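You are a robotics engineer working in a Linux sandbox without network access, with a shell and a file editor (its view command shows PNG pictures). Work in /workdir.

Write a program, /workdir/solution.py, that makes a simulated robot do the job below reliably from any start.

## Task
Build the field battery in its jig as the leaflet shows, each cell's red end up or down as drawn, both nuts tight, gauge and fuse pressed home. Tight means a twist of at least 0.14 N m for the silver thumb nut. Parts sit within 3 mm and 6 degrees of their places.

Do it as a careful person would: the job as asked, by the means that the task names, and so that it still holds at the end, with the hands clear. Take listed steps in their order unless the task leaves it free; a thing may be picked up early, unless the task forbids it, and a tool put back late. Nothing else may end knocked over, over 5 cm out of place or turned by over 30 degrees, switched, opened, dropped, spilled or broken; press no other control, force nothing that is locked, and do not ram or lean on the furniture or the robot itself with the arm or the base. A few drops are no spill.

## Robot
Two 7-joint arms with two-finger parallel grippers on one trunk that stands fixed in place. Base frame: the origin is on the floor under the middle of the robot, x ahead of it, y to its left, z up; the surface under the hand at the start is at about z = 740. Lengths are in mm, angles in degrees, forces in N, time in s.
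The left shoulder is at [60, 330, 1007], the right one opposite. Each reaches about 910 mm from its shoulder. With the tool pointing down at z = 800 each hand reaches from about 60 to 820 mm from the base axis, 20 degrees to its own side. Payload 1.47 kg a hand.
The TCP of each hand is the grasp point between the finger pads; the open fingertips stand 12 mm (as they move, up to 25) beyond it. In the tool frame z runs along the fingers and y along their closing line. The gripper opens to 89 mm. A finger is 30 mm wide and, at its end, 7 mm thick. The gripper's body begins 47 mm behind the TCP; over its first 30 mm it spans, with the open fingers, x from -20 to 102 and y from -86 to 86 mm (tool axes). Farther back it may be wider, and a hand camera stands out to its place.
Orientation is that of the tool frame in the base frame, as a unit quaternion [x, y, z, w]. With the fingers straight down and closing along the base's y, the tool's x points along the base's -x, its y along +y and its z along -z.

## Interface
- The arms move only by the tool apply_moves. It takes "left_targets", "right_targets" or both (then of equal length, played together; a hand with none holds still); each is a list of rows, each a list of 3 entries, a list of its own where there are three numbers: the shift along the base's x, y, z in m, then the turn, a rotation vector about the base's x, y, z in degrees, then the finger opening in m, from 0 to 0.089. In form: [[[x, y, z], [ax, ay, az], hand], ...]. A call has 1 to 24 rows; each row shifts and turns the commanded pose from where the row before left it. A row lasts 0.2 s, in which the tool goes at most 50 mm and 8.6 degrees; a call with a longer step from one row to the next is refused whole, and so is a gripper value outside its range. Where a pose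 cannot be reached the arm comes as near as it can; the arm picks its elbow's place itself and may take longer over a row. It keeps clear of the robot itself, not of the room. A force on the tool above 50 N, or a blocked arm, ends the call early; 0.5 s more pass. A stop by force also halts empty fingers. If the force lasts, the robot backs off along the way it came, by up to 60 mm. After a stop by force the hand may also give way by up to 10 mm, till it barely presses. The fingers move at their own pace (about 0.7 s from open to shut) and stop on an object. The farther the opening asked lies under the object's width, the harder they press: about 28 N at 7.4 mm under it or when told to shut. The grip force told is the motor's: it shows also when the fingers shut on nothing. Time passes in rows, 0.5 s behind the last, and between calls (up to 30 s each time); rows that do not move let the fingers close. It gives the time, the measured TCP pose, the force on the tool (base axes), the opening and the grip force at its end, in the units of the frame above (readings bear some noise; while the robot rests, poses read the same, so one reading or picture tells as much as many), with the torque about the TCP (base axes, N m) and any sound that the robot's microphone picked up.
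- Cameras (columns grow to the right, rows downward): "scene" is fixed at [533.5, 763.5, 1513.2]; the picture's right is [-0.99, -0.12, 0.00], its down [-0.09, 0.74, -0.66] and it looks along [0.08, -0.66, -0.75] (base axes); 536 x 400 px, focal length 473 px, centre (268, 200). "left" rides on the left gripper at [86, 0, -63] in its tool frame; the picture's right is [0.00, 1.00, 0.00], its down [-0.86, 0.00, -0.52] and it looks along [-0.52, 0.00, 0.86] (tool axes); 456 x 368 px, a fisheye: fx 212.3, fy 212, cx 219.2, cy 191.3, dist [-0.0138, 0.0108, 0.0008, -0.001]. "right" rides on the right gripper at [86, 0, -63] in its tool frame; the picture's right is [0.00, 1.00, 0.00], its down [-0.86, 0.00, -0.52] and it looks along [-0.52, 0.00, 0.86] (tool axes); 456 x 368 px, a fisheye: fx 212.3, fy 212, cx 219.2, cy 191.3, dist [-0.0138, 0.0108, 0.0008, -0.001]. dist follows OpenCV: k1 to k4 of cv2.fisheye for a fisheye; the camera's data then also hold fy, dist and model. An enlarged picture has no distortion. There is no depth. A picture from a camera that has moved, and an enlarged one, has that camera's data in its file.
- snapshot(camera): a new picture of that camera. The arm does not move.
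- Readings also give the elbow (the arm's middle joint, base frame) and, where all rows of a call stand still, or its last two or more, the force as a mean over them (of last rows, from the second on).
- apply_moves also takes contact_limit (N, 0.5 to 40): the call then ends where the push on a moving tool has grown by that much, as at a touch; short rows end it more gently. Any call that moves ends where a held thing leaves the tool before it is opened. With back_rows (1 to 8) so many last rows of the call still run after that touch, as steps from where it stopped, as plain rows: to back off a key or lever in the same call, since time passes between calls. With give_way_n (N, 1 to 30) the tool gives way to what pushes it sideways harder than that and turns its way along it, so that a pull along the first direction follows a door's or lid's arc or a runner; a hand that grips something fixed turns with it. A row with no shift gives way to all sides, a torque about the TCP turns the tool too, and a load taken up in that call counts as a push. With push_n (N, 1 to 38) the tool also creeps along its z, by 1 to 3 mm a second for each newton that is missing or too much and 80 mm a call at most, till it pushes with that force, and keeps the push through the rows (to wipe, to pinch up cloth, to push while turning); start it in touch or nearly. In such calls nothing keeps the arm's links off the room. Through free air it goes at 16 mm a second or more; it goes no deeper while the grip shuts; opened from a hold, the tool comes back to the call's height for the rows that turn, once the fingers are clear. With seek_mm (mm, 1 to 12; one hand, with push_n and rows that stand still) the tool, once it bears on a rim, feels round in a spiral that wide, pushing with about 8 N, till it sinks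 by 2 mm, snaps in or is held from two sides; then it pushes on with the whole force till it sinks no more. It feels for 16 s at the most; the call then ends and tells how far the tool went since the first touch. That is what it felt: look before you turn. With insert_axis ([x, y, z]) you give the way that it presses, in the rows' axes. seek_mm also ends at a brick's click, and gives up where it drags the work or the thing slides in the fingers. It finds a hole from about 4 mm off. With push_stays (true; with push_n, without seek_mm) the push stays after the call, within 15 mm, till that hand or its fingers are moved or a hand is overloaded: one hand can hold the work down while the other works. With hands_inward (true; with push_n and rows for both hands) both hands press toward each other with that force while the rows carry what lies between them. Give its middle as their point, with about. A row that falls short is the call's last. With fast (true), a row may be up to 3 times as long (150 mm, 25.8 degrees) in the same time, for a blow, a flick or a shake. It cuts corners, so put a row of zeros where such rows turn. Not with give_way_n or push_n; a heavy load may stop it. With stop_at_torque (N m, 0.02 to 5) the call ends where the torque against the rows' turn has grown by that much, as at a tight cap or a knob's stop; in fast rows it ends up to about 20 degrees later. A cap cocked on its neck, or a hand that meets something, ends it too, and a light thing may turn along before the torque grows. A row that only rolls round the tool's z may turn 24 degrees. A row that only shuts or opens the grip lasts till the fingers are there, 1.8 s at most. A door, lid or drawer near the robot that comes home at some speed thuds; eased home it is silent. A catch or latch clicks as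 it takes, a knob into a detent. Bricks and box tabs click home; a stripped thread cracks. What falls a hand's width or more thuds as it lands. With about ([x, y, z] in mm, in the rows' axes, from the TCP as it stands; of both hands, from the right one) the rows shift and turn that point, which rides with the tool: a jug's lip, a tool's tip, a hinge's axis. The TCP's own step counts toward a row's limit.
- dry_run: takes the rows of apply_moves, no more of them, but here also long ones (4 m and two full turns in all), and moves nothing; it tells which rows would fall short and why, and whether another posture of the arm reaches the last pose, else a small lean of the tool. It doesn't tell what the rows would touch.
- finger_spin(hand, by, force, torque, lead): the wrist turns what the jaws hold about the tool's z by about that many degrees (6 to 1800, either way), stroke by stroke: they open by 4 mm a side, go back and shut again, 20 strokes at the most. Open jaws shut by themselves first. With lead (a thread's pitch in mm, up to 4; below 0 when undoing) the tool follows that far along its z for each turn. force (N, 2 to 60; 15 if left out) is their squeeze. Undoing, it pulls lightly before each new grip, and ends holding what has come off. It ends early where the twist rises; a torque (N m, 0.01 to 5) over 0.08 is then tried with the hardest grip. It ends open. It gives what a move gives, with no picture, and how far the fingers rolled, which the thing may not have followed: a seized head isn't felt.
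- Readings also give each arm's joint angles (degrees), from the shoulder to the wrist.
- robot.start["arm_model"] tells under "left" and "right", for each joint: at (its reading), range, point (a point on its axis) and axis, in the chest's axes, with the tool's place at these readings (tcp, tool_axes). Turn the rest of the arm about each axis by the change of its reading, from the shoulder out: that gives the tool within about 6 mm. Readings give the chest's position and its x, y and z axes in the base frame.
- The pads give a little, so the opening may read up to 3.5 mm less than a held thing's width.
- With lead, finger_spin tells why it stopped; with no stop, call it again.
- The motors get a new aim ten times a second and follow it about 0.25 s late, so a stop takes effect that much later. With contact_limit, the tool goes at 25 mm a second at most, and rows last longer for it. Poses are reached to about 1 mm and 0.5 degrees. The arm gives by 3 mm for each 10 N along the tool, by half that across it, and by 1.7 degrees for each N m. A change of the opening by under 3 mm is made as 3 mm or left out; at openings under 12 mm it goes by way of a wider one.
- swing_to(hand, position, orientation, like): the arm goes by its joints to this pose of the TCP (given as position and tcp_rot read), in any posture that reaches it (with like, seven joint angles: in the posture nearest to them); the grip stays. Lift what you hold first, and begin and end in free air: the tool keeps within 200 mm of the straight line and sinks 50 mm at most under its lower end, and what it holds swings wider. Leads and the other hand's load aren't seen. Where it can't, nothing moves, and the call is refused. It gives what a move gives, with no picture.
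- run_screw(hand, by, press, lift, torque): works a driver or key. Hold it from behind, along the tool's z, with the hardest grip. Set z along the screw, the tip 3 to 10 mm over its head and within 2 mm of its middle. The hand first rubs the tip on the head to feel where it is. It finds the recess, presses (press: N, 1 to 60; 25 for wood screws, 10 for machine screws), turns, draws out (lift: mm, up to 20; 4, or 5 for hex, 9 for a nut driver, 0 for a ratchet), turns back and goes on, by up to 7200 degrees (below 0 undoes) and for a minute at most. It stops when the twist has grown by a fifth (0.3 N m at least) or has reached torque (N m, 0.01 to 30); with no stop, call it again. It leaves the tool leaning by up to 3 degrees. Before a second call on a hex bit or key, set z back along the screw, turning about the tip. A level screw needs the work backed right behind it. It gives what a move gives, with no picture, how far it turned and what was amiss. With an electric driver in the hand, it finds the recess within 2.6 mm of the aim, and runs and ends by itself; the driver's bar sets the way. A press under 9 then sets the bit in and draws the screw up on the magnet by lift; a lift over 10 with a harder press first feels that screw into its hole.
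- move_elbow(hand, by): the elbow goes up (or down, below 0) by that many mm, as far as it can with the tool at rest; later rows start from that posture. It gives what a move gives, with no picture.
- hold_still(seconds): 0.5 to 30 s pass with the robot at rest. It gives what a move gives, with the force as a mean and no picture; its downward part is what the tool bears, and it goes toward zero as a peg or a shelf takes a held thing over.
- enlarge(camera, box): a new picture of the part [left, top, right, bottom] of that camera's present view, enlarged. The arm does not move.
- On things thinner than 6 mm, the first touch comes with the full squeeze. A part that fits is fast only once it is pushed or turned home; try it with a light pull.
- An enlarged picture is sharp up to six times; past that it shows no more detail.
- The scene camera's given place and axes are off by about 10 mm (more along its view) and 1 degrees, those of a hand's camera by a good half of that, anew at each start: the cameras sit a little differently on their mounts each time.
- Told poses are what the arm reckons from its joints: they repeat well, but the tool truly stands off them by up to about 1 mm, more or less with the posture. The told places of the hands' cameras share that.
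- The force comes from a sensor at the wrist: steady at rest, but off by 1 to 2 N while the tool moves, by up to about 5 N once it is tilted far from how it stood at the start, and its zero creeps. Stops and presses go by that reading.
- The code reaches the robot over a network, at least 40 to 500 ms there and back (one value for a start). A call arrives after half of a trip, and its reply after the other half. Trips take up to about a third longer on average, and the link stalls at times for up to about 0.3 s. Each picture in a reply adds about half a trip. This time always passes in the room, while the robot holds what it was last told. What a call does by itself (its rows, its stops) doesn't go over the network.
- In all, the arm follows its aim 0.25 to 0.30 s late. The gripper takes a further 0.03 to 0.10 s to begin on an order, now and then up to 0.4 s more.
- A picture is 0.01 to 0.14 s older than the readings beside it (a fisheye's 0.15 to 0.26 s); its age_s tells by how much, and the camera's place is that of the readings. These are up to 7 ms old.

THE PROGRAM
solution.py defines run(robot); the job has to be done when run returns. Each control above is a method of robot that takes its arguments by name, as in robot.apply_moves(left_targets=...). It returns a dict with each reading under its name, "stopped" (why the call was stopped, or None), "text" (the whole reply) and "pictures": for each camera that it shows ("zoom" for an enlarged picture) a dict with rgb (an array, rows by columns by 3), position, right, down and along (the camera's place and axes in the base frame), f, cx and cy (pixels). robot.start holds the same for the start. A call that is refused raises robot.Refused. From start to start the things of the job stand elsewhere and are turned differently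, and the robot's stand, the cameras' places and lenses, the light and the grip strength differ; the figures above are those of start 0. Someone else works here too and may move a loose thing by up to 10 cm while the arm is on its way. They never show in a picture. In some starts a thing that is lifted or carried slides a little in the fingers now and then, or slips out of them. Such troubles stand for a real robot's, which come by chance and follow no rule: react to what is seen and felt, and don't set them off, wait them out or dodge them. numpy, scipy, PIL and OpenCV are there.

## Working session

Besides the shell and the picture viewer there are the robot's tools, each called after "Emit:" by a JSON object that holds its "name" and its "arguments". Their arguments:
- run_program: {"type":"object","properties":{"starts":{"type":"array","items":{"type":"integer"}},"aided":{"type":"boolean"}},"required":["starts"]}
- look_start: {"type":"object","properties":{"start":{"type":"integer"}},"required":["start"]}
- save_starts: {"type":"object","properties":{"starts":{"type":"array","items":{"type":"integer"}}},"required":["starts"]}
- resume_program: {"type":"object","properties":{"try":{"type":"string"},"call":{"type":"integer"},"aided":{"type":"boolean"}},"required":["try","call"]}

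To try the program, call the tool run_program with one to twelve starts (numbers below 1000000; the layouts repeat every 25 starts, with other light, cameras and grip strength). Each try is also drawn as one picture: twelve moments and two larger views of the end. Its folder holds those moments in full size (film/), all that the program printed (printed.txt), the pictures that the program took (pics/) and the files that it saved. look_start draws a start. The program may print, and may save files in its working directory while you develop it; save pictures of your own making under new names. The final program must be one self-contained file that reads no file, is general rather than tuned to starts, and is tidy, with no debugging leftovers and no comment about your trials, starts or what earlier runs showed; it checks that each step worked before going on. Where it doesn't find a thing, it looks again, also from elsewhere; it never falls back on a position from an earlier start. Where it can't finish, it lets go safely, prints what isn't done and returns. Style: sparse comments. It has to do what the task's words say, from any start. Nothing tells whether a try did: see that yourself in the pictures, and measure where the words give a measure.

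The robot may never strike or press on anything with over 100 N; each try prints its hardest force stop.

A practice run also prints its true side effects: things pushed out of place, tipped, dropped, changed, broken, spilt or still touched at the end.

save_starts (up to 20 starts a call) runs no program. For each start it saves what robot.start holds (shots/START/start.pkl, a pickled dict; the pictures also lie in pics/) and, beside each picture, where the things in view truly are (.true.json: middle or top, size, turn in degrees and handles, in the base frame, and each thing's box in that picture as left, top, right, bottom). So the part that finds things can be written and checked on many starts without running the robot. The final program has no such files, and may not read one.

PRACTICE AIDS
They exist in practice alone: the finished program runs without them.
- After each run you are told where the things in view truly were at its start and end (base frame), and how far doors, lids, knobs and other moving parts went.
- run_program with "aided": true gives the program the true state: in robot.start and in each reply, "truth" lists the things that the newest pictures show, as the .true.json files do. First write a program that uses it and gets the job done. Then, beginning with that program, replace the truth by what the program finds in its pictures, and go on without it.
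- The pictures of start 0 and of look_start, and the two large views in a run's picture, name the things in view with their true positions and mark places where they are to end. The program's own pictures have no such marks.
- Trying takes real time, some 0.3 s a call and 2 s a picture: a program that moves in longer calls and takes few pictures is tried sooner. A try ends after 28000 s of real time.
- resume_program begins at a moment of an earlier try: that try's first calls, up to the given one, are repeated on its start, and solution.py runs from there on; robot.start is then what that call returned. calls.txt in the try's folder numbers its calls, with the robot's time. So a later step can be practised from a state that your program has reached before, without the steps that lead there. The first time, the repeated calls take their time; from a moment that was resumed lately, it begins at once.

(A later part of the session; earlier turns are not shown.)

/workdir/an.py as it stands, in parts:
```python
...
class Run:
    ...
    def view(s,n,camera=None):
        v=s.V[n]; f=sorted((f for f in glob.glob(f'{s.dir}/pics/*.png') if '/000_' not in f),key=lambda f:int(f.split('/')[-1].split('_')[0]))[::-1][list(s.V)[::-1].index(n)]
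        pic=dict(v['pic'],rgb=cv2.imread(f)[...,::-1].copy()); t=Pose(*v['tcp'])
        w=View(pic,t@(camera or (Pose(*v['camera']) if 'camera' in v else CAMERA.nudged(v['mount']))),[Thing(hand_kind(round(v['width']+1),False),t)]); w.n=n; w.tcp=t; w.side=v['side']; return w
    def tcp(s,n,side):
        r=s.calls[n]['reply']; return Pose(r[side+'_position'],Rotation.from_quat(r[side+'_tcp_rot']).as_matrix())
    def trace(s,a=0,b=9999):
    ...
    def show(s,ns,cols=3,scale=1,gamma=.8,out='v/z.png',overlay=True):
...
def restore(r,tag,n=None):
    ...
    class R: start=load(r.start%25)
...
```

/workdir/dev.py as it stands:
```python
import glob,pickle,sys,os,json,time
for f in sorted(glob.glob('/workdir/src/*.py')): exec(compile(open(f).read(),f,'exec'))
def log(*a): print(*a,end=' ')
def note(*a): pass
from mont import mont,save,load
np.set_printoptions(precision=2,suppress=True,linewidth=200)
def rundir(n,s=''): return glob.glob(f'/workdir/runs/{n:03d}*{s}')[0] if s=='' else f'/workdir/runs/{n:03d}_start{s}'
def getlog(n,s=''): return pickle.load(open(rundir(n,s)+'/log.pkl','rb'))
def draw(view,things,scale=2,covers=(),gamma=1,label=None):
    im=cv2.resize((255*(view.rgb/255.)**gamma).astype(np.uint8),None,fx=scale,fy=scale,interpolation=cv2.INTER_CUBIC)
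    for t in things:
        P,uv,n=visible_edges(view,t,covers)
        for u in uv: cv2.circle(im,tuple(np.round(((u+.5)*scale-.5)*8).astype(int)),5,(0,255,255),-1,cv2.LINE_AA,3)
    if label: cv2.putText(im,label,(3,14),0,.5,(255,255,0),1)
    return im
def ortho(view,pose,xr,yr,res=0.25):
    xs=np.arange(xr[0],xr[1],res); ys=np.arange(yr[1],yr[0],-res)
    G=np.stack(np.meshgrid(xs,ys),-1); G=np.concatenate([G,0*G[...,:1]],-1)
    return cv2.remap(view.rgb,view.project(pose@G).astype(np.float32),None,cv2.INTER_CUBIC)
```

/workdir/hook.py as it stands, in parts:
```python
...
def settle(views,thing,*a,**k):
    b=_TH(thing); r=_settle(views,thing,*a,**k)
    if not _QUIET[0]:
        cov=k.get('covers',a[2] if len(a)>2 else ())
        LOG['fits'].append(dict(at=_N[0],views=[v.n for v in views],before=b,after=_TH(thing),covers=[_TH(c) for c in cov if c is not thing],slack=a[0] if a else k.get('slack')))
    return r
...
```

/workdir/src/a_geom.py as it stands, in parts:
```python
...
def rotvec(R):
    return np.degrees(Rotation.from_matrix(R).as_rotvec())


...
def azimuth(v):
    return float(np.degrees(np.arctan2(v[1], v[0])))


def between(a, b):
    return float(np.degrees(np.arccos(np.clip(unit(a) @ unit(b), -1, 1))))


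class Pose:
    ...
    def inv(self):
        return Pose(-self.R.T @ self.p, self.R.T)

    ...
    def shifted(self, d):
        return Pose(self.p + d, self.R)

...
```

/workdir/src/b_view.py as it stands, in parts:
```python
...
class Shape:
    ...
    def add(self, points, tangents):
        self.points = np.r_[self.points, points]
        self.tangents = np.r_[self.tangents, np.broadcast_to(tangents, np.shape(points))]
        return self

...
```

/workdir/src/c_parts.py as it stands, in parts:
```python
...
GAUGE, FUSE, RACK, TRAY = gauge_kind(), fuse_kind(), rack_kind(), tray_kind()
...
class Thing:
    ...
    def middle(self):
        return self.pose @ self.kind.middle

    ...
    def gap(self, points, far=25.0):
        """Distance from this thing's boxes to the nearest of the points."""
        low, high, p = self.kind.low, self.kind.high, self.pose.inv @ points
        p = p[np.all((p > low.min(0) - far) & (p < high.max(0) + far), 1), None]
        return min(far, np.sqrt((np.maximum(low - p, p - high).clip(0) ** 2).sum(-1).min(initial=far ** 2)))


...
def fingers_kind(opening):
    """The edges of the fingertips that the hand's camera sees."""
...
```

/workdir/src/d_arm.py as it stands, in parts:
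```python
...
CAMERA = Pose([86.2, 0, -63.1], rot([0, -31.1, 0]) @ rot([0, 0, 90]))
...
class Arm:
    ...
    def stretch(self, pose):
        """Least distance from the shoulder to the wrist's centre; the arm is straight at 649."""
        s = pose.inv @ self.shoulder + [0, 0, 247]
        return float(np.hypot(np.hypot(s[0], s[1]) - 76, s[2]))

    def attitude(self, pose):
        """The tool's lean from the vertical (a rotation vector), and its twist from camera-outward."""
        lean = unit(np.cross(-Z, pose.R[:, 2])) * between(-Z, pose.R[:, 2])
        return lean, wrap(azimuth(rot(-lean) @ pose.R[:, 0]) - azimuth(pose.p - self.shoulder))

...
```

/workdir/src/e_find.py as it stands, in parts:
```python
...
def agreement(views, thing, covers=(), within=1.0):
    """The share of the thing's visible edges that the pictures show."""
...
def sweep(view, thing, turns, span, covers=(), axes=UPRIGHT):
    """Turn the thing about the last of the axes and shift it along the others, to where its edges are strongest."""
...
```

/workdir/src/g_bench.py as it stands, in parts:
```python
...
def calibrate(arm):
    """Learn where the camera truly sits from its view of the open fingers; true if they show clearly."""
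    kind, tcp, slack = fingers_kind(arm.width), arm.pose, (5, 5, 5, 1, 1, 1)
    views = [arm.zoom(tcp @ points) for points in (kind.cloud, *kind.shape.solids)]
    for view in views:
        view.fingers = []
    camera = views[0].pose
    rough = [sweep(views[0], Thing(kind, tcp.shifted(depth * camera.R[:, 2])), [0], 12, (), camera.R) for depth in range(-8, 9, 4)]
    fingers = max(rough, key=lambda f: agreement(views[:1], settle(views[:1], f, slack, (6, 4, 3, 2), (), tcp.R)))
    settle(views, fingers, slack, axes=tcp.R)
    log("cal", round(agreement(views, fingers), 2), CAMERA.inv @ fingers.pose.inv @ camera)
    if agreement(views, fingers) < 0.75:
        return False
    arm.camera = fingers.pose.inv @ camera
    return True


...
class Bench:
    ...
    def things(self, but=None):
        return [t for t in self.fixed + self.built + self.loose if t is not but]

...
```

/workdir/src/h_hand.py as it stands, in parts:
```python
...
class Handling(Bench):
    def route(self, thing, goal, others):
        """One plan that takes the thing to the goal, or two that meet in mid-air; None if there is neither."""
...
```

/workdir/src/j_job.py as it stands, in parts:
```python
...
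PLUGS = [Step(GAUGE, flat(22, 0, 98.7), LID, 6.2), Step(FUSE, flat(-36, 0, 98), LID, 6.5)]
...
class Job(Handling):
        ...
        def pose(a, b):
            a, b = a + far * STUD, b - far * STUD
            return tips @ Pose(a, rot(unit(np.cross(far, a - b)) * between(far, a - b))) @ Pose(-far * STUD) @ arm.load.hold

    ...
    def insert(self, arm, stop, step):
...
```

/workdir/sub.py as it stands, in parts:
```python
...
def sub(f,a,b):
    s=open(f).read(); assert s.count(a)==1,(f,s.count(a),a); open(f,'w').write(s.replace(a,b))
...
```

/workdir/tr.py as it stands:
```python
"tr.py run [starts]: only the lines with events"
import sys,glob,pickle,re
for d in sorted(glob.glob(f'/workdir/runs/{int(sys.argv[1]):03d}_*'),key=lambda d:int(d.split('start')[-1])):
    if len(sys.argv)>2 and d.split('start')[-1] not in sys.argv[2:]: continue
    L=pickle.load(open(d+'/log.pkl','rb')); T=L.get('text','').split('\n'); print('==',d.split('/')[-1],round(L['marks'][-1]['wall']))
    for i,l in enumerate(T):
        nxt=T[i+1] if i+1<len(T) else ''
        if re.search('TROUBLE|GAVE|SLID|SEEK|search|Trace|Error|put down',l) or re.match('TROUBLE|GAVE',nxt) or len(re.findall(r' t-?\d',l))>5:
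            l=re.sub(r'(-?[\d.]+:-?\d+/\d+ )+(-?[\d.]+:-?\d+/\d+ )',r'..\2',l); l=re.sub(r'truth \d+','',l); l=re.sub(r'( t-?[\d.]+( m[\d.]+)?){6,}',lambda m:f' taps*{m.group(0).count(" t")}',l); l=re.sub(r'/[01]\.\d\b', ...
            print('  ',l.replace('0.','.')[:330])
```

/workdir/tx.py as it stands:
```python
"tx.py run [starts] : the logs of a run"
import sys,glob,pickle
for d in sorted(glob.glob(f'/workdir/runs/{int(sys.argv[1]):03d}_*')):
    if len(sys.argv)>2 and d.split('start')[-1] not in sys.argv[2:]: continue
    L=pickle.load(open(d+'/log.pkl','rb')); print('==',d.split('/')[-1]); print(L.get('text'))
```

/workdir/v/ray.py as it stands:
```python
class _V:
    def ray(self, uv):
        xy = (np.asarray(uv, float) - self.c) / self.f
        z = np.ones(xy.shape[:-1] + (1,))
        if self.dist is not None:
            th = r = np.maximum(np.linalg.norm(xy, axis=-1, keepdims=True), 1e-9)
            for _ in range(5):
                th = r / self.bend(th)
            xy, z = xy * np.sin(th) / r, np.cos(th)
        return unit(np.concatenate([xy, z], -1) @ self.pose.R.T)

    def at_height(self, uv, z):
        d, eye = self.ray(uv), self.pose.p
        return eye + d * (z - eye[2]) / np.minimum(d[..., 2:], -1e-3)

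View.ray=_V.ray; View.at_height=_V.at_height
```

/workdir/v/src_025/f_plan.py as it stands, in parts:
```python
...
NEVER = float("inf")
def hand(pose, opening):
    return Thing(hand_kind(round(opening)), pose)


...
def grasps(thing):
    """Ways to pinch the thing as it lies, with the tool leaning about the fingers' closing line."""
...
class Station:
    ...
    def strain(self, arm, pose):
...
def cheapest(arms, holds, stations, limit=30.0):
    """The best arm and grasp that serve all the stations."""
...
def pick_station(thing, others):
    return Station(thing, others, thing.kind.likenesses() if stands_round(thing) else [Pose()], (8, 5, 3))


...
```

View /workdir/v/z.png

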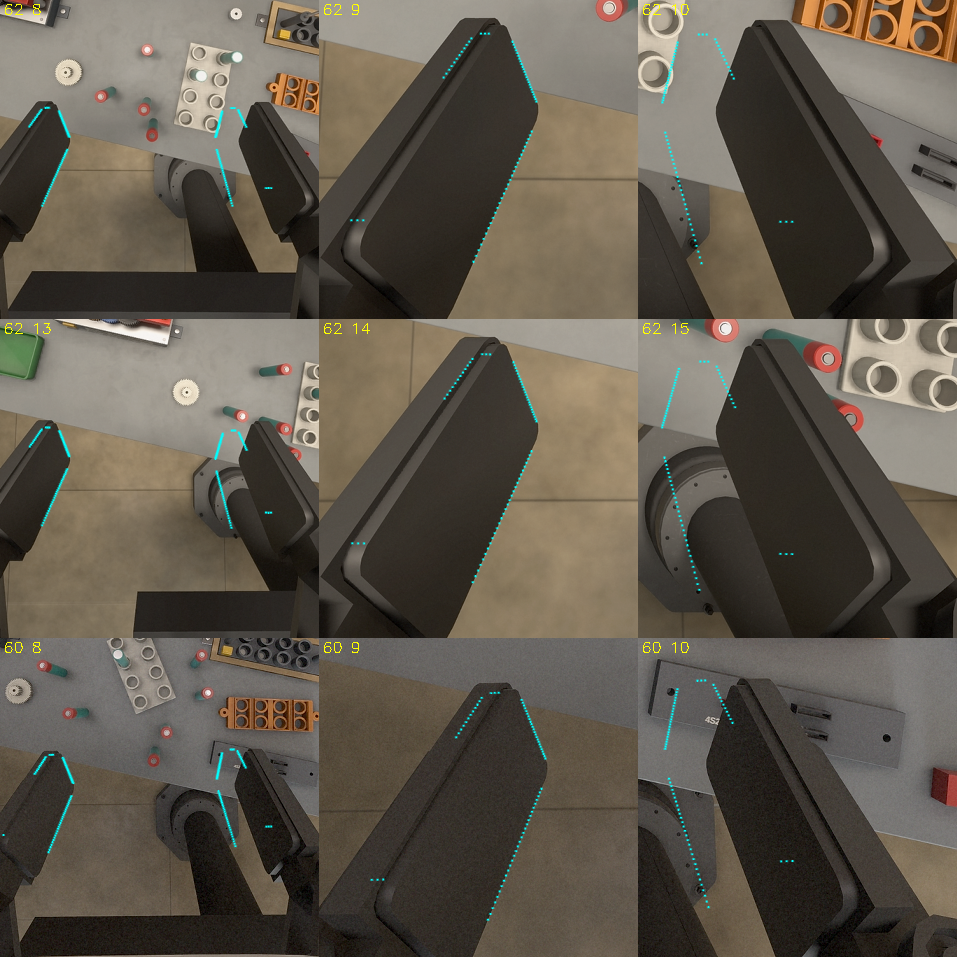

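```bash
cd /workdir && cat > t30.py <<'E'
from an import *
import time,sys
from multiprocessing import Pool
def cal(views,tcp,width,depths,span):
    kind,slack=fingers_kind(width),(8,8,8,1,1,1)
    for v in views: v.fingers=[]
    camera=views[0].pose
    rough=[sweep(views[0],Thing(kind,tcp.shifted(depth*camera.R[:,2])),[0],span,(),camera.R) for depth in depths]
    sc=[agreement(views[:1],settle(views[:1],f,slack,(6,4,3,2),(),tcp.R)) for f in rough]
    f=rough[int(np.argmax(sc))]
    settle(views,f,slack,axes=tcp.R)
    d=CAMERA.inv@f.pose.inv@camera
    return round(agreement(views,f),2),d.p.round(1).tolist(),rotvec(d.R).round(1).tolist(),sum(np.array(sc)>max(sc)-.1)
def job(a):
    n,s=a; r=Run(n,s); out=[]
    ns=[k for k in r.V if k<=20 and (k+2 in r.V and k+1 in r.V and k-1 not in r.V)]
    for k in ns:
        if r.calls[k]['name']!='enlarge': continue
        views=[r.view(k+i,CAMERA) for i in range(3)]; t=time.time()
        out.append(f"{s} {r.V[k]['side'][0]} {cal(views,views[0].tcp,r.V[k]['width'],range(-24,25,3),18)} {time.time()-t:.1f}s")
    return '\n'.join(out)
A=[(int(d.split('/')[-1][:3]),int(d.split('start')[-1])) for d in sorted(glob.glob('runs/02[78]_*'))]
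with Pool(4) as p:
    for o in p.map(job,A): print(o)
E
nproc; python t30.py
```

```text
2
26 r (0.91, [3.4, 1.5, 2.9], [0.0, 0.2, -0.0], np.int64(2)) 0.3s
26 l (0.97, [0.1, 2.4, -0.5], [0.1, -0.1, -0.1], np.int64(3)) 0.2s
30 r (0.98, [2.8, -2.4, -13.8], [-0.1, -0.6, 0.0], np.int64(2)) 0.2s
30 l (0.98, [-0.6, -4.2, -7.0], [-0.3, 0.4, -0.6], np.int64(4)) 0.2s
31 r (0.96, [-3.1, 2.4, 0.2], [-0.3, -0.4, -0.3], np.int64(4)) 0.3s
31 l (0.98, [-2.7, -2.4, 3.8], [-0.2, 0.1, 0.4], np.int64(3)) 0.2s
45 r (0.97, [2.5, 6.5, 0.3], [0.1, -0.2, -0.0], np.int64(3)) 0.3s
45 l (0.98, [-3.3, -0.2, -3.4], [0.1, -0.4, -0.2], np.int64(3)) 0.3s
48 r (0.95, [2.0, 2.9, 1.8], [0.7, 0.5, -0.0], np.int64(3)) 0.3s
48 l (0.97, [-5.4, -6.2, 1.2], [-0.5, -0.6, -0.2], np.int64(3)) 0.3s
51 r (0.95, [-2.1, -1.4, -1.4], [0.4, 0.3, -0.2], np.int64(2)) 0.3s
51 l (0.97, [-5.0, 2.3, -11.2], [-0.2, 0.0, -0.4], np.int64(4)) 0.3s
52 r (0.98, [4.9, 2.7, -4.6], [-0.1, 0.3, 0.1], np.int64(4)) 0.3s
52 l (0.98, [-0.8, -2.5, 5.9], [-0.6, 0.2, 0.5], np.int64(3)) 0.3s
53 r (0.96, [-5.2, 0.7, 7.7], [-0.1, 0.2, -0.3], np.int64(3)) 0.3s
53 l (0.97, [-9.6, -4.2, -1.3], [-0.3, -0.1, -0.0], np.int64(5)) 0.3s
54 r (0.96, [1.5, 0.9, -4.9], [-0.3, -0.1, 0.6], np.int64(4)) 0.3s
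54 l (0.97, [2.5, 1.7, 9.4], [0.2, 0.2, -0.3], np.int64(3)) 0.3s
59 r (0.95, [-3.1, -4.5, 10.2], [0.4, -0.1, -0.1], np.int64(3)) 0.2s
59 l (0.98, [4.3, -2.4, -9.0], [-0.1, -0.5, 0.3], np.int64(4)) 0.3s
60 r (0.98, [0.8, -2.8, 8.0], [0.2, -0.3, -0.6], np.int64(3)) 0.3s
60 l (0.94, [3.3, -3.6, 11.7], [0.2, 0.1, 0.5], np.int64(3)) 0.3s
60 l (0.96, [3.3, -3.7, 11.7], [0.2, 0.1, 0.5], np.int64(3)) 0.3s
62 r (0.98, [1.6, 2.3, 7.9], [0.4, -0.4, 0.1], np.int64(3)) 0.3s
62 l (0.98, [2.6, 1.3, 17.0], [-0.6, 0.1, -0.2], np.int64(3)) 0.2s
62 l (0.97, [2.5, 1.3, 17.0], [-0.6, 0.1, -0.2], np.int64(3)) 0.1s
62 l (0.96, [2.7, 1.3, 17.1], [-0.6, 0.0, -0.2], np.int64(3)) 0.1s
63 r (0.98, [2.0, 2.7, -1.5], [-0.1, 0.6, -0.2], np.int64(3)) 0.3s
63 l (0.98, [1.4, 1.2, 0.4], [-0.6, 0.0, -0.2], np.int64(4)) 0.2s
64 r (0.95, [7.2, 2.7, -5.6], [-0.9, -0.6, 0.2], np.int64(4)) 0.3s
64 l (0.97, [-2.6, 1.9, 8.5], [-0.0, 0.0, -0.2], np.int64(4)) 0.2s
66 r (0.92, [-3.8, -5.9, -6.2], [1.0, 0.2, -0.2], np.int64(5)) 0.3s
66 l (0.97, [-0.0, -3.9, -0.7], [-0.0, -0.7, -0.3], np.int64(2)) 0.3s
67 r (0.96, [2.1, 0.6, 6.5], [-0.0, 0.3, -0.2], np.int64(4)) 0.3s
67 l (0.98, [-6.2, -2.8, -3.2], [-0.5, 0.0, -0.1], np.int64(3)) 0.2s
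68 r (0.96, [3.1, 3.6, 5.4], [0.2, 0.4, 0.0], np.int64(2)) 0.2s
68 l (0.98, [-5.0, 4.7, -5.7], [0.1, 0.1, -0.2], np.int64(4)) 0.1s
```

```bash
cd /workdir && cat sub.py; python - <<'E'
import sys; sys.path.insert(0,'/workdir')
from sub import *
sub(G,'''kind, tcp, slack = fingers_kind(arm.width), arm.pose, (5, 5, 5, 1, 1, 1)''','''kind, tcp, slack = fingers_kind(arm.width), arm.pose, (8, 8, 8, 1, 1, 1)''')
sub(G,'''[0], 12, (), camera.R) for depth in range(-8, 9, 4)]''','''[0], 18, (), camera.R) for depth in range(-26, 27, 2)]''')
sub(G,'''    if agreement(views, fingers) < 0.75:''','''    if agreement(views, fingers) < 0.82:''')
E
cat > t29.py <<'E'
from an import *
r=Run(28,59); b=restore(r,'step16')
for t in b.fixed+b.loose: print(t.kind.name,(b.frame.inv@t.middle).round(),t.middle.round(),round(t.pose.yaw-b.frame.yaw))
print([ (t['name'],t['centre']) for t in r.calls[770]['reply'].get('truth',[])])
ns=[n for n in r.V if 771<n<=798]; print(ns)
r.show(ns,cols=4,scale=.7)
E
python t29.py 2>&1 | cut -c1-900
```

```text
A,B,P,D,E,F,G,H='src/a_geom.py src/b_view.py src/c_parts.py src/d_arm.py src/e_find.py src/f_plan.py src/g_bench.py src/h_hand.py'.split(); I,J='src/i_nuts.py','src/j_job.py'
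def sub(f,a,b):
    s=open(f).read(); assert s.count(a)==1,(f,s.count(a),a); open(f,'w').write(s.replace(a,b))
def cut(f,a,b,new):
    "replace from the start of a up to the start of b"
    s=open(f).read(); i=s.index(a); j=s.index(b,i+1) if b else len(s); open(f,'w').write(s[:i]+new+s[j:])
jig [ 0.  0. 10.] [706. -21. 750.] 0
leaflet [  0. 209. 129.] [910. -68. 869.] 0
rack [-206. -165.    3.] [591. 216. 743.] 0
tray [216.  12.   2.] [ 670. -234.  742.] 0
gauge [124.  73.   9.] [ 750. -158.  749.] -63
fuse [ 251. -203.    3.] [ 452. -221.  743.] 214
[('lithium cell', [704.0, 35.0, 780.0]), ('lithium cell', [734.0, 29.0, 780.0]), ('lithium cell', [696.0, 0.0, 780.0]), ('lithium cell', [679.0, -70.0, 780.0]), ('lithium cell', [718.0, -42.0, 780.0]), ('lithium cell', [688.0, -35.0, 780.0]), ('lithium cell', [710.0, -77.0, 780.0]), ('lithium cell', [726.0, -7.0, 780.0]), ('orange frame', [707.0, -21.0, 809.0]), ('red contact block', [719.0, 32.0, 820.0]), ('blue contact block', [707.0, -21.0, 820.0]), ('black contact block', [695.0, -73.0, 820.0]), ('pack lid', [707.0, -20.0, 836.0]), ('silver thumb nut', [726.0, 63.0, 843.0]), ('silver thumb nut', [688.0, -104.0, 843.0]), ('pack fuse', [453.0, -220.0, 743.0])]
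[773, 775, 777, 779, 781, 783, 785, 787, 792, 794, 796, 798]
```

View /workdir/v/z.png

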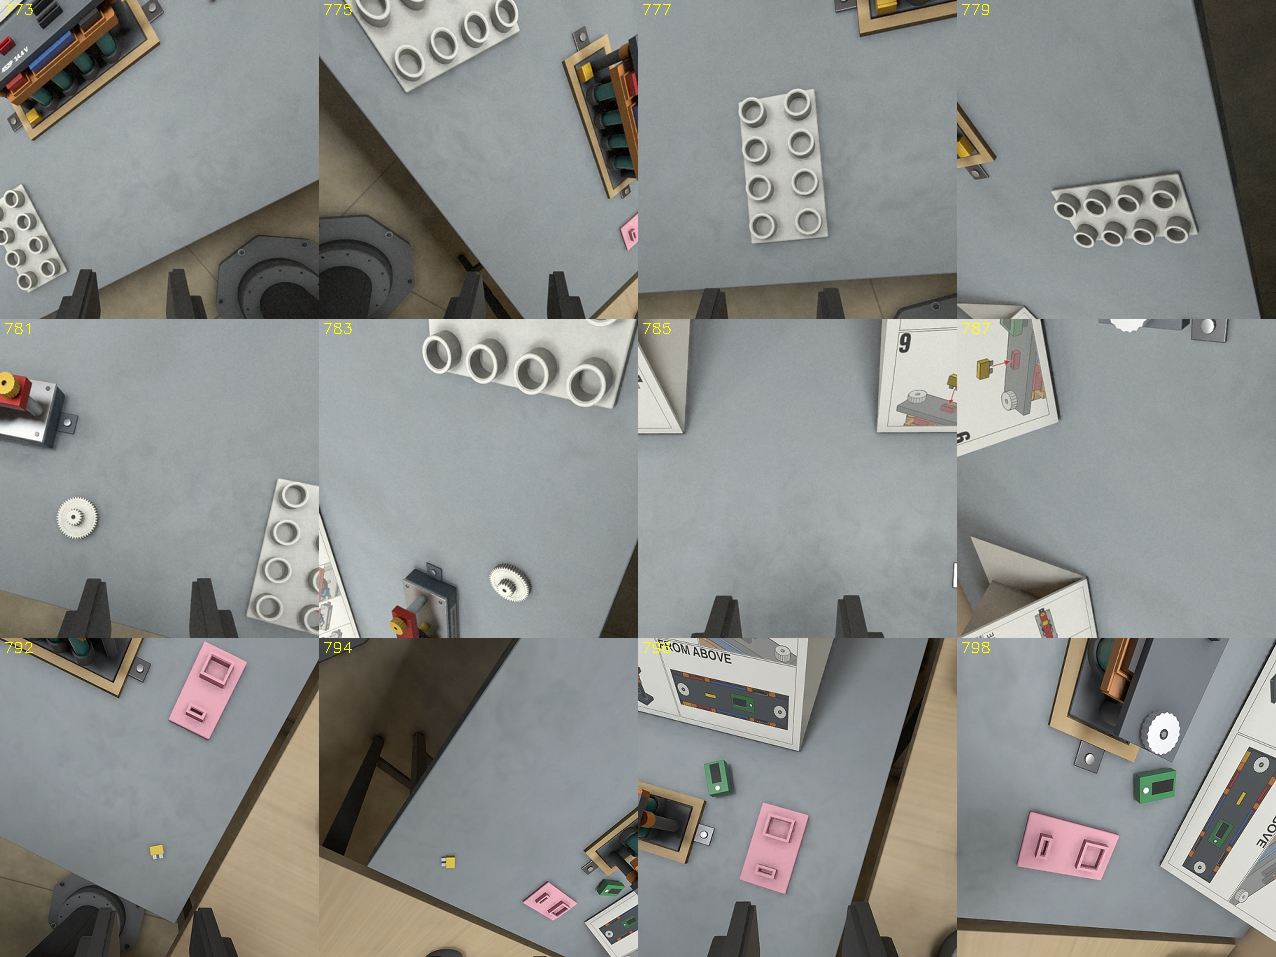

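```bash
cd /workdir && cat > t31.py <<'E'
from an import *
r=Run(28,59); b=restore(r,'step16')
g=[t for t in b.loose if t.kind is GAUGE][0]; others=b.things(but=g); st=pick_station(g,others)
rows=[]
for arm in b.arms:
  for gr in grasps(g):
    p=g.pose@gr.hold; s=st.strain(arm,p)
    gaps={}
    for o in others:
        d=min(hand(p.shifted(Z*l),gr.width+6).gap(o.cloud,10) for l in (0,20,45))
        if d<3: gaps[o.kind.name]=round(d,1)
    rows.append((arm.side,round(gr.width),round(azimuth(p.R[:,0])-b.frame.yaw)%360,round(between(p.R[:,2],-Z)*np.sign(p.R[2,0])),s<NEVER,round(arm.stretch(p)),round(arm.attitude(p)[1]),gaps))
seen=set()
for x in sorted(rows,key=lambda x:(x[:4],len(x[7]))):
    if x[:4] not in seen and x[0]=='right': seen.add(x[:4]); print(x)
b.built=[]; print(b.route(g,Thing(GAUGE,b.jig.pose@PLUGS[0].seat),b.things(but=g)), cheapest(b.arms,grasps(g),[pick_station(g,b.things(but=g))]))
E
python t31.py
```

```text
('right', 26, 117, -30, False, 771, 1, {'leaflet': np.float64(0.0)})
('right', 26, 117, -20, False, 725, 1, {'leaflet': np.float64(0.0)})
('right', 26, 117, -10, False, 681, 1, {'leaflet': np.float64(0.0)})
('right', 26, 117, 0, False, 635, 1, {})
('right', 26, 117, 10, True, 592, 1, {'frame': np.float64(1.1), 'lid': np.float64(0.0)})
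('right', 26, 117, 20, True, 555, 1, {'frame': np.float64(0.6), 'lid': np.float64(0.0)})
('right', 26, 117, 30, True, 522, 1, {'frame': np.float64(0.6), 'lid': np.float64(0.0), 'nut': np.float64(0.0)})
('right', 26, 117, 40, True, 497, 1, {'jig': np.float64(2.3), 'frame': np.float64(0.0), 'lid': np.float64(0.0), 'nut': np.float64(0.0)})
('right', 26, 117, 50, True, 482, 1, {'jig': np.float64(0.0), 'frame': np.float64(0.0), 'lid': np.float64(0.0), 'nut': np.float64(0.0)})
('right', 26, 117, 60, True, 481, 1, {'jig': np.float64(0.0), 'frame': np.float64(0.0), 'lid': np.float64(0.0), 'nut': np.float64(0.0)})
('right', 26, 117, 70, True, 493, 1, {'jig': np.float64(0.0), 'tray': np.float64(0.0), 'frame': np.float64(0.0), 'lid': np.float64(0.0), 'nut': np.float64(0.0)})
('right', 26, 297, -30, False, 522, -179, {'frame': np.float64(0.6), 'lid': np.float64(0.0), 'nut': np.float64(0.0)})
('right', 26, 297, -20, False, 555, -179, {'frame': np.float64(0.6), 'lid': np.float64(0.0)})
('right', 26, 297, -10, False, 592, -179, {'frame': np.float64(1.1), 'lid': np.float64(0.0)})
('right', 26, 297, 0, False, 635, -179, {})
('right', 26, 297, 10, False, 681, -179, {})
('right', 26, 297, 20, False, 725, -179, {})
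('right', 26, 297, 30, False, 771, -179, {})
('right', 26, 297, 40, False, 816, -179, {'leaflet': np.float64(0.0)})
('right', 26, 297, 50, False, 859, -179, {'leaflet': np.float64(0.0)})
('right', 26, 297, 60, False, 898, -179, {'leaflet': np.float64(0.0)})
('right', 26, 297, 70, False, 932, -179, {'leaflet': np.float64(0.0)})
('right', 40, 27, -30, False, 648, -89, {})
('right', 40, 27, -20, False, 641, -89, {})
('right', 40, 27, -10, False, 637, -89, {})
('right', 40, 27, 0, False, 635, -89, {})
('right', 40, 27, 10, False, 636, -89, {'lid': np.float64(2.4)})
('right', 40, 27, 20, False, 639, -89, {'jig': np.float64(0.0), 'lid': np.float64(0.0), 'nut': np.float64(0.0)})
('right', 40, 27, 30, False, 645, -89, {'jig': np.float64(0.0), 'frame': np.float64(1.4), 'black block': np.float64(0.0), 'lid': np.float64(0.0), 'nut': np.float64(0.0)})
('right', 40, 27, 40, False, 653, -90, {'jig': np.float64(0.0), 'cell': np.float64(0.0), 'frame': np.float64(0.0), 'blue block': np.float64(0.0), 'black block': np.float64(0.0), 'lid': np.float64(0.0), 'nut': np.float64(0.0)})
('right', 40, 27, 50, False, 663, -90, {'jig': np.float64(0.0), 'cell': np.float64(0.0), 'frame': np.float64(0.0), 'blue block': np.float64(0.0), 'black block': np.float64(0.0), 'lid': np.float64(0.0), 'nut': np.float64(0.0)})
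('right', 40, 27, 60, False, 676, -90, {'jig': np.float64(0.0), 'cell': np.float64(0.0), 'frame': np.float64(0.0), 'red block': np.float64(0.0), 'blue block': np.float64(0.0), 'black block': np.float64(0.0), 'lid': np.float64(0.0), 'nut': np.float64(0.0)})
('right', 40, 27, 70, False, 689, -90, {'jig': np.float64(0.0), 'cell': np.float64(0.0), 'frame': np.float64(0.0), 'red block': np.float64(0.0), 'blue block': np.float64(0.0), 'black block': np.float64(0.0), 'lid': np.float64(0.0), 'nut': np.float64(0.0)})
('right', 40, 207, -30, False, 645, 91, {'jig': np.float64(0.0), 'cell': np.float64(0.0), 'frame': np.float64(0.0), 'blue block': np.float64(0.0), 'black block': np.float64(0.0), 'lid': np.float64(0.0), 'nut': np.float64(0.0)})
('right', 40, 207, -20, False, 639, 91, {'jig': np.float64(0.0), 'cell': np.float64(0.0), 'frame': np.float64(0.0), 'blue block': np.float64(0.0), 'black block': np.float64(0.0), 'lid': np.float64(0.0), 'nut': np.float64(0.0)})
('right', 40, 207, -10, False, 636, 91, {'cell': np.float64(1.2), 'frame': np.float64(0.0), 'blue block': np.float64(0.0), 'black block': np.float64(0.0), 'lid': np.float64(0.0)})
('right', 40, 207, 0, False, 635, 91, {'lid': np.float64(0.0)})
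('right', 40, 207, 10, False, 637, 91, {})
('right', 40, 207, 20, False, 641, 91, {})
('right', 40, 207, 30, False, 648, 91, {})
('right', 40, 207, 40, False, 657, 91, {})
('right', 40, 207, 50, False, 668, 91, {})
('right', 40, 207, 60, False, 681, 91, {'leaflet': np.float64(0.0)})
('right', 40, 207, 70, False, 695, 92, {'leaflet': np.float64(0.0)})
[<dev.Plan object at 0x7f7a8228dd30>] <dev.Plan object at 0x7f7a8253ed50>
```

```bash
cd /workdir && python tr.py 025 | grep -c -E "not where|slipped"; python tr.py 025 | grep -E "not where|slipped" | cut -c1-100; cat > t29.py <<'E'
from an import *
r=Run(28,52); r.trace(252,256); r.trace(333,335); r.trace(344,346); r.trace(364,372)
for n in (256,335,346,357): print(r.calls[n]['reply']['left_joint angles'],r.calls[n]['reply']['left_elbow'], [t['centre'] for t in r.calls[n]['reply'].get('truth',[]) if t['name']=='lithium cell' and t['tilt']>10 and t['tilt']<170])
print(r.calls[256]['reply']['text'][:600])
r=Run(28,64); r.trace(832,862)
E
python t29.py 2>&1 | cut -c1-260
```

```text
2
   TROUBLE the lid is not where it was @388 lid1.95 
   TROUBLE the red block is not where it was @305 red2.27 
  -- step6
252 apply l 10 d=132.0,155.9,-1.8 w=51 g=34  > 824.1,157.6,895.9 F=-0.4,0.3,0.1 M=-0.03,-0.02,-0.02 w=34.0 g=0.0 
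253 enlarge
254 apply l 5 d=-1.1,-1.1,-102.2 w=0 g=34 {'contact_limit': 6} > 823.4,156.8,793.2 F=-0.3,0.0,0.0 M=-0.02,-0.03,0.02 w=34.0 g=0.1 
255 enlarge
256 apply l 4 d=0.4,-0.2,-20.1 w=0 g=34 {'contact_limit': 6} > 829.7,155.8,794.5 F=-0.6,0.1,-0.5 M=-0.05,-0.09,0.02 w=34.0 g=0.1 stopped in row 3 (left hand): the arm was blocked (hand on something o
333 apply l 5 d=0.0,0.5,-102.0 w=0 g=34 {'contact_limit': 6} > 823.5,156.2,793.5 F=-0.3,0.1,0.0 M=-0.01,-0.01,0.00 w=34.0 g=0.0 
334 enlarge
335 apply l 4 d=0.6,-0.4,-20.1 w=0 g=34 {'contact_limit': 6} > 830.4,157.6,792.2 F=-0.4,0.0,0.0 M=0.00,-0.02,0.03 w=34.0 g=0.1 
344 apply l 5 d=-1.2,-1.4,-101.9 w=0 g=34 {'contact_limit': 6} > 822.6,156.8,792.9 F=-0.2,0.1,0.0 M=-0.02,-0.02,-0.01 w=34.0 g=0.0 
345 enlarge
346 apply l 4 d=0.8,-0.5,-20.0 w=0 g=34 {'contact_limit': 6} > 829.7,155.2,794.6 F=-0.3,0.1,-0.2 M=-0.03,-0.07,0.01 w=34.0 g=0.1 stopped in row 3 (left hand): the arm was blocked (hand on something o
364 apply l 16 d=110.5,76.4,-102.6 w=100 g=34  > 825.2,157.8,895.0 F=-0.3,-0.1,-0.1 M=-0.02,-0.03,0.04 w=34.0 g=0.1 
365 enlarge
366 apply l 5 d=-0.8,-1.5,-102.0 w=0 g=34 {'contact_limit': 6} > 823.7,156.6,793.3 F=-0.3,0.1,0.1 M=-0.01,-0.02,0.01 w=34.0 g=0.2 
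367 enlarge
368 apply l 4 d=0.2,-0.3,-20.1 w=0 g=34 {'contact_limit': 6} > 823.9,156.4,773.2 F=-0.5,0.0,0.0 M=0.00,-0.03,0.03 w=34.0 g=0.0 
369 enlarge
370 apply l 4 d=0.3,0.0,-1.0 w=0 g=34 {'contact_limit': 6} > 824.9,156.3,772.1 F=-0.4,0.0,-0.2 M=-0.02,-0.05,0.03 w=34.0 g=0.0 
371 apply l 3 d=-0.1,-0.0,-2.0 w=0 g=34 {'contact_limit': 3} > 824.8,156.1,769.8 F=-0.4,-0.1,0.0 M=0.01,-0.02,0.03 w=34.0 g=0.0 
372 apply l 1 d=0.0,0.0,0.0 w=0 g=6  > 824.7,156.1,769.5 F=-0.5,0.0,0.1 M=0.01,-0.02,0.03 w=18.4 g=27.8 
[-0.2, 71.8, 11.3, 77.8, -23.6, -39.4, 1.5] [354.0, 321.1, 1049.9] [[685.0, 131.0, 749.0], [842.0, 149.0, 749.0]]
[-4.2, 73.0, 18.6, 78.2, -22.2, -37.9, -6.5] [355.1, 335.0, 1045.0] [[842.0, 149.0, 749.0]]
[0.7, 71.5, 9.9, 77.8, -23.5, -39.5, 2.8] [354.0, 317.0, 1051.0] [[842.0, 149.0, 749.0]]
[9.0, 71.4, -5.6, 75.8, -24.9, -42.3, 18.6] [352.1, 289.0, 1050.9] [[842.0, 149.0, 749.0]]
t: 493.1
left_position: [829.7, 155.8, 794.5]
left_tcp_rot: [0.794, -0.164, 0.574, 0.114]
left_wrist_force: [-0.6, 0.1, -0.5]
left_moment: [-0.05, -0.09, 0.02]
left_gripper_width: 34.0
left_grasp_force: 0.1
left_joint angles: [-0.2, 71.8, 11.3, 77.8, -23.6, -39.4, 1.5]
left_elbow: [354.0, 321.1, 1049.9]
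right_position: [261.1, -630.2, 1120.0]
right_tcp_rot: [0.907, -0.422, -0.002, 0.004]
right_wrist_force: [0.7, 0.3, -0.3]
right_moment: [-0.04, 0.07, -0.01]
right_gripper_width: 26.0
right_grasp_force: 0.1
right_joint angles: [-56.2, -21.7, 0.3, 113.2, -0.4, 88.4, -6.0]
right_elbow: [27.0, -280
832 swing r 0 d=0.0,0.0,0.0 w=0 g=0  > 691.9,20.0,987.3 F=0.6,0.1,0.8 M=0.00,0.14,-0.03 w=18.9 g=27.4 
833 apply r 4 d=0.5,-0.1,-60.8 w=0 g=7  > 692.9,19.8,925.7 F=0.6,0.5,0.8 M=0.00,0.13,-0.07 w=18.9 g=28.0 
834 enlarge
835 apply r 5 d=1.1,0.2,-58.4 w=0 g=7 {'contact_limit': 6} > 693.9,19.5,867.5 F=0.6,0.3,1.1 M=0.02,0.17,-0.05 w=18.9 g=28.2 
836 enlarge
837 apply r 1 d=0.1,0.1,-1.9 w=0 g=7  > 693.8,19.4,865.1 F=0.5,0.7,1.1 M=0.01,0.18,-0.09 w=18.9 g=28.2 
838 apply r 3 d=0.0,0.0,0.0 w=0 g=7  > 693.8,19.5,865.3 F=0.7,0.6,1.2 M=0.02,0.18,-0.10 w=18.9 g=28.2 
839 apply r 4 d=0.0,0.0,-3.0 w=0 g=7  > 693.5,20.2,863.5 F=-1.3,1.3,3.0 M=0.02,0.14,-0.01 w=18.9 g=28.4 
840 apply r 4 d=-0.5,0.1,-3.0 w=0 g=7  > 693.4,19.9,862.7 F=-2.7,0.1,6.0 M=-0.03,0.06,-0.06 w=18.9 g=28.4 
841 apply r 4 d=-0.8,-0.1,-3.0 w=0 g=7  > 693.4,20.0,861.9 F=-3.4,0.0,8.1 M=-0.05,0.04,-0.08 w=18.9 g=27.9 
842 apply r 4 d=-1.0,-0.1,-3.0 w=0 g=7  > 693.3,20.0,861.4 F=-3.1,0.5,11.0 M=-0.05,-0.02,-0.08 w=18.9 g=27.6 
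843 apply r 4 d=-0.9,-0.0,-2.8 w=0 g=7  > 693.1,20.2,860.0 F=-1.2,1.2,12.2 M=-0.05,-0.06,-0.05 w=18.9 g=28.1 
844 apply r 4 d=-0.5,0.2,-2.4 w=0 g=7  > 693.0,20.2,859.3 F=-2.8,-0.2,15.1 M=-0.07,-0.12,-0.10 w=18.9 g=28.1 
845 apply r 4 d=-0.9,-0.2,-1.6 w=0 g=7  > 692.9,20.1,859.2 F=-1.3,0.4,16.2 M=-0.05,-0.16,-0.08 w=18.9 g=28.2 
846 apply r 4 d=-0.5,-0.1,-1.2 w=0 g=7  > 692.8,20.1,859.1 F=0.4,1.1,16.8 M=-0.04,-0.20,-0.06 w=18.9 g=28.1 
847 apply r 4 d=-0.0,0.1,-1.0 w=0 g=7  > 692.7,20.1,859.1 F=0.0,0.9,17.9 M=-0.05,-0.22,-0.07 w=18.9 g=28.2 
848 apply r 4 d=-0.2,0.1,-1.0 w=0 g=7  > 692.7,20.1,859.0 F=-0.8,0.5,19.2 M=-0.05,-0.25,-0.07 w=18.9 g=27.6 
849 apply r 4 d=-0.4,-0.0,-1.0 w=0 g=7  > 692.7,20.1,858.9 F=-1.6,0.2,20.5 M=-0.04,-0.27,-0.07 w=18.9 g=27.4 
850 apply r 7 d=4.6,0.3,16.2 w=2 g=7  > 692.7,20.1,859.0 F=-0.5,1.0,3.8 M=0.03,0.13,-0.03 w=18.9 g=27.7 
851 apply r 3 d=0.0,0.0,11.9 w=0 g=7  > 692.8,19.9,870.7 F=0.6,0.3,0.9 M=0.02,0.14,-0.05 w=18.9 g=27.9 
852 apply r 3 d=0.1,-0.2,59.3 w=0 g=7  > 692.6,19.8,929.7 F=0.6,0.3,0.8 M=0.01,0.13,-0.06 w=18.9 g=27.6 
853 apply r 2 d=-0.1,-0.1,59.9 w=0 g=7  > 693.0,19.5,989.9 F=0.7,0.3,0.6 M=0.00,0.12,-0.05 w=18.9 g=27.6 
854 swing r 0 d=0.0,0.0,0.0 w=0 g=0  > 694.1,20.0,986.4 F=0.7,0.5,1.1 M=0.02,0.18,-0.07 w=18.9 g=27.5 
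855 apply r 4 d=-0.3,0.0,-59.9 w=0 g=7  > 693.7,19.7,927.6 F=0.4,0.4,0.9 M=0.01,0.13,-0.05 w=18.9 g=27.9 
856 enlarge
857 apply r 5 d=0.3,0.4,-58.9 w=0 g=7 {'contact_limit': 6} > 693.6,20.3,867.7 F=0.4,0.4,1.2 M=0.01,0.19,-0.06 w=18.9 g=27.7 
858 enlarge
859 apply r 1 d=-0.0,0.2,-2.0 w=0 g=7  > 693.7,20.3,865.6 F=0.5,0.4,1.1 M=0.02,0.19,-0.05 w=18.9 g=28.5 
860 apply r 3 d=0.0,0.0,0.0 w=0 g=7  > 693.7,20.3,865.6 F=0.4,0.3,1.1 M=0.01,0.18,-0.04 w=18.9 g=28.0 
861 apply r 4 d=0.0,0.0,-3.0 w=0 g=7  > 693.5,20.4,864.0 F=0.1,0.4,2.8 M=0.01,0.16,-0.07 w=18.9 g=27.6 
862 apply r 4 d=-0.1,0.0,-3.0 w=0 g=7  > 693.5,20.8,862.7 F=-0.9,0.3,5.0 M=-0.01,0.11,-0.10 w=18.9 g=28.3 
```

```bash
cd /workdir && cat > t29.py <<'E'
from an import *
r=Run(28,52); print(r.calls[256]['reply']['stopped']); print(r.calls[335]['reply']['text'][-500:]); 
b=restore(r,'step6',255); a=b.arms[1]; print(a.low,a.high)
for n in (252,254,256,364,366,368): print(n,r.calls[n]['reply']['left_joint angles'],r.calls[n]['reply']['left_elbow'])
r=Run(28,64); 
ns=[n for n in r.V if 817<n<=836]+[858]+[n for n in r.V if 900<n<=960]; print(ns)
r.fits=[f for i,f in enumerate(r.fits) if i+1==len(r.fits) or r.fits[i+1]['views']!=f['views'] or r.fits[i+1]['after'][0]!=f['after'][0]]
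r.show([ns[i] for i in (0,3,4,5,6)]+ns[-3:],cols=4,scale=.7)
for n in (835,849,857): print([(t['name'],t['centre'],t['tilt'],t.get('turn')) for t in r.calls[n]['reply']['truth'] if t['name'] in('pack fuse','pack lid')], rotvec(r.tcp(n,'right').R).round(), r.tcp(n,'right').R.round(2).tolist())
E
python t29.py 2>&1 | cut -c1-560; python tx.py 028 64 | tail -8 | cut -c1-600
```

```text
stopped in row 3 (left hand): the arm was blocked (hand on something outside); the commanded pose is now the measured one
ce: [-0.73, -0.03, -0.01]
right_moment: [0.04, -0.09, 0.0]
right_gripper_width: 26.0
right_grasp_force: 0.0
right_joint angles: [-56.3, -21.5, -0.2, 113.1, 0.0, 88.7, -6.4]
right_elbow: [26.9, -280.9, 1299.1]
left joints allow a turn about the tool's z of: [290.0, -320.0]
the left forearm leant on something, up to 43 N
chest position: [-0.5, -0.2, 1007.1]
chest axes: [[1.0, 0.0, 0.0008], [0.0, 1.0, 0.0002], [-0.0008, -0.0002, 1.0]]
hardest press of base, trunk or arm so far: 56 N
stops so far: 1
[-175. -116. -175.   -3. -175.  -95. -175.] [175. 118. 175. 181. 175. 178. 175.]
252 [-2.1, 54.5, 12.4, 89.7, -24.6, -32.5, 4.9] [327.9, 328.8, 1136.0]
254 [-0.1, 69.5, 10.8, 80.9, -23.2, -38.5, 1.7] [353.1, 320.9, 1061.0]
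256 [-0.2, 71.8, 11.3, 77.8, -23.6, -39.4, 1.5] [354.0, 321.1, 1049.9]
364 [-31.5, 71.0, 60.9, 74.9, -155.8, 9.9, 97.2] [327.1, 439.9, 1078.1]
366 [-32.8, 89.8, 68.6, 70.6, -169.7, 13.0, 92.2] [333.2, 446.9, 989.0]
368 [-32.1, 93.4, 69.7, 67.9, -172.8, 11.7, 91.7] [332.8, 443.0, 972.0]
[819, 821, 823, 828, 834, 836, 858, 902, 909, 911, 913, 918, 924, 926, 948]
[('pack lid', [708.0, -20.0, 836.0], 0, None), ('pack fuse', [717.0, 14.0, 858.0], 1, None)] [120. -12. 120.] [[0.0, -0.22, 0.98], [0.02, -0.98, -0.22], [1.0, 0.02, -0.0]]
[('pack lid', [708.0, -20.0, 836.0], 0, None), ('pack fuse', [716.0, 15.0, 851.0], 2, None)] [118. -13. 122.] [[-0.03, -0.22, 0.97], [0.01, -0.97, -0.22], [1.0, 0.0, 0.03]]
[('pack lid', [708.0, -20.0, 836.0], 0, None), ('pack fuse', [716.0, 15.0, 859.0], 1, None)] [120. -12. 120.] [[0.0, -0.22, 0.98], [0.02, -0.98, -0.22], [1.0, 0.02, -0.0]]
nut left 5 110 @735 s0.67 s0.59 wrung 9 0.25 27.9 
pick gauge right 4.4 tilt 10 @753 s0.97 r1.19 s0.98 s0.96 s0.72 m0.38 SLID 0.91 [-0.2  0.   2.7] [ 0.  2. -0.] a0.69 m0.87 a0.85 11.0:1/0 9.8:4/1 9.3:5/0 8.9:9/2 7.9:11/3 7.8:13/3 7.7:15/2 6.9:15/2 6.7:15/0 3.9:13/1 3.9:16/3 3.9:17/1 3.9:18/1 3.9:19/2 3.9:19/0 s0.80 5.9:3/1 5.9:6/1 5.9:9/2 5.8:12/2 5.8:16/4 5.8:17/2 5.8:19/2 5.8:21/2 5.8:22/3 5.8:22/2 5.8:23/0 5.8:24/2 
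press right 10 -0.0 @816 
pick fuse right 15.9 tilt 0 @817 s0.95 r0.27 s0.93 s0.94 s0.85 m0.93 a0.76 m0.95 a0.77 11.1:2/2 10.3:5/3 9.5:7/4 9.0:10/4 7.6:11/2 6.9:14/3 6.8:15/2 6.7:16/1 6.7:17/1 6.6:18/1 6.5:19/2 m0.93 a0.71 m0.94 a0.85 11.6:1/1 10.3:4/1 9.4:7/3 9.2:11/3 8.9:13/2 7.3:13/3 7.0:14/1 6.8:15/2 6.8:17/2 6.7:17/1 6.6:18/1 6.6:20/2 m0.96 a0.70 m0.91 a0.86 11.3:1/0 10.1:4/1 9.6:7/3 9.3:11/3 8.9:13/2 7.2:14/3 7.0:14/1 6.8:15/1 6.8:17/2 6.7:17/1 6.7:18/1 6.7:20/2 
TROUBLE the fuse does not go into its place @897 put down m0.88 end 0.0 
pick fuse right 5.0 tilt 0 @907 s0.92 r0.19 s0.78 s0.84 s0.74 m0.92 a0.73 m0.88 a0.81 11.5:1/1 10.2:4/2 9.8:7/3 9.0:9/3 8.8:11/2 7.4:13/3 7.1:14/2 3.8:13/1 3.8:14/1 3.7:16/2 3.6:17/1 3.6:18/1 3.5:19/2 s0.95 5.4:3/0 5.2:6/0 5.0:9/1 4.9:11/2 4.9:14/1 4.8:16/2 4.7:19/2 4.6:20/2 4.6:21/2 4.6:22/2 4.6:23/1 4.6:24/2 4.7:25/1 
press left 15 -0.6 @970 
last @971 s0.94 s0.87 s0.98 s0.93 
```

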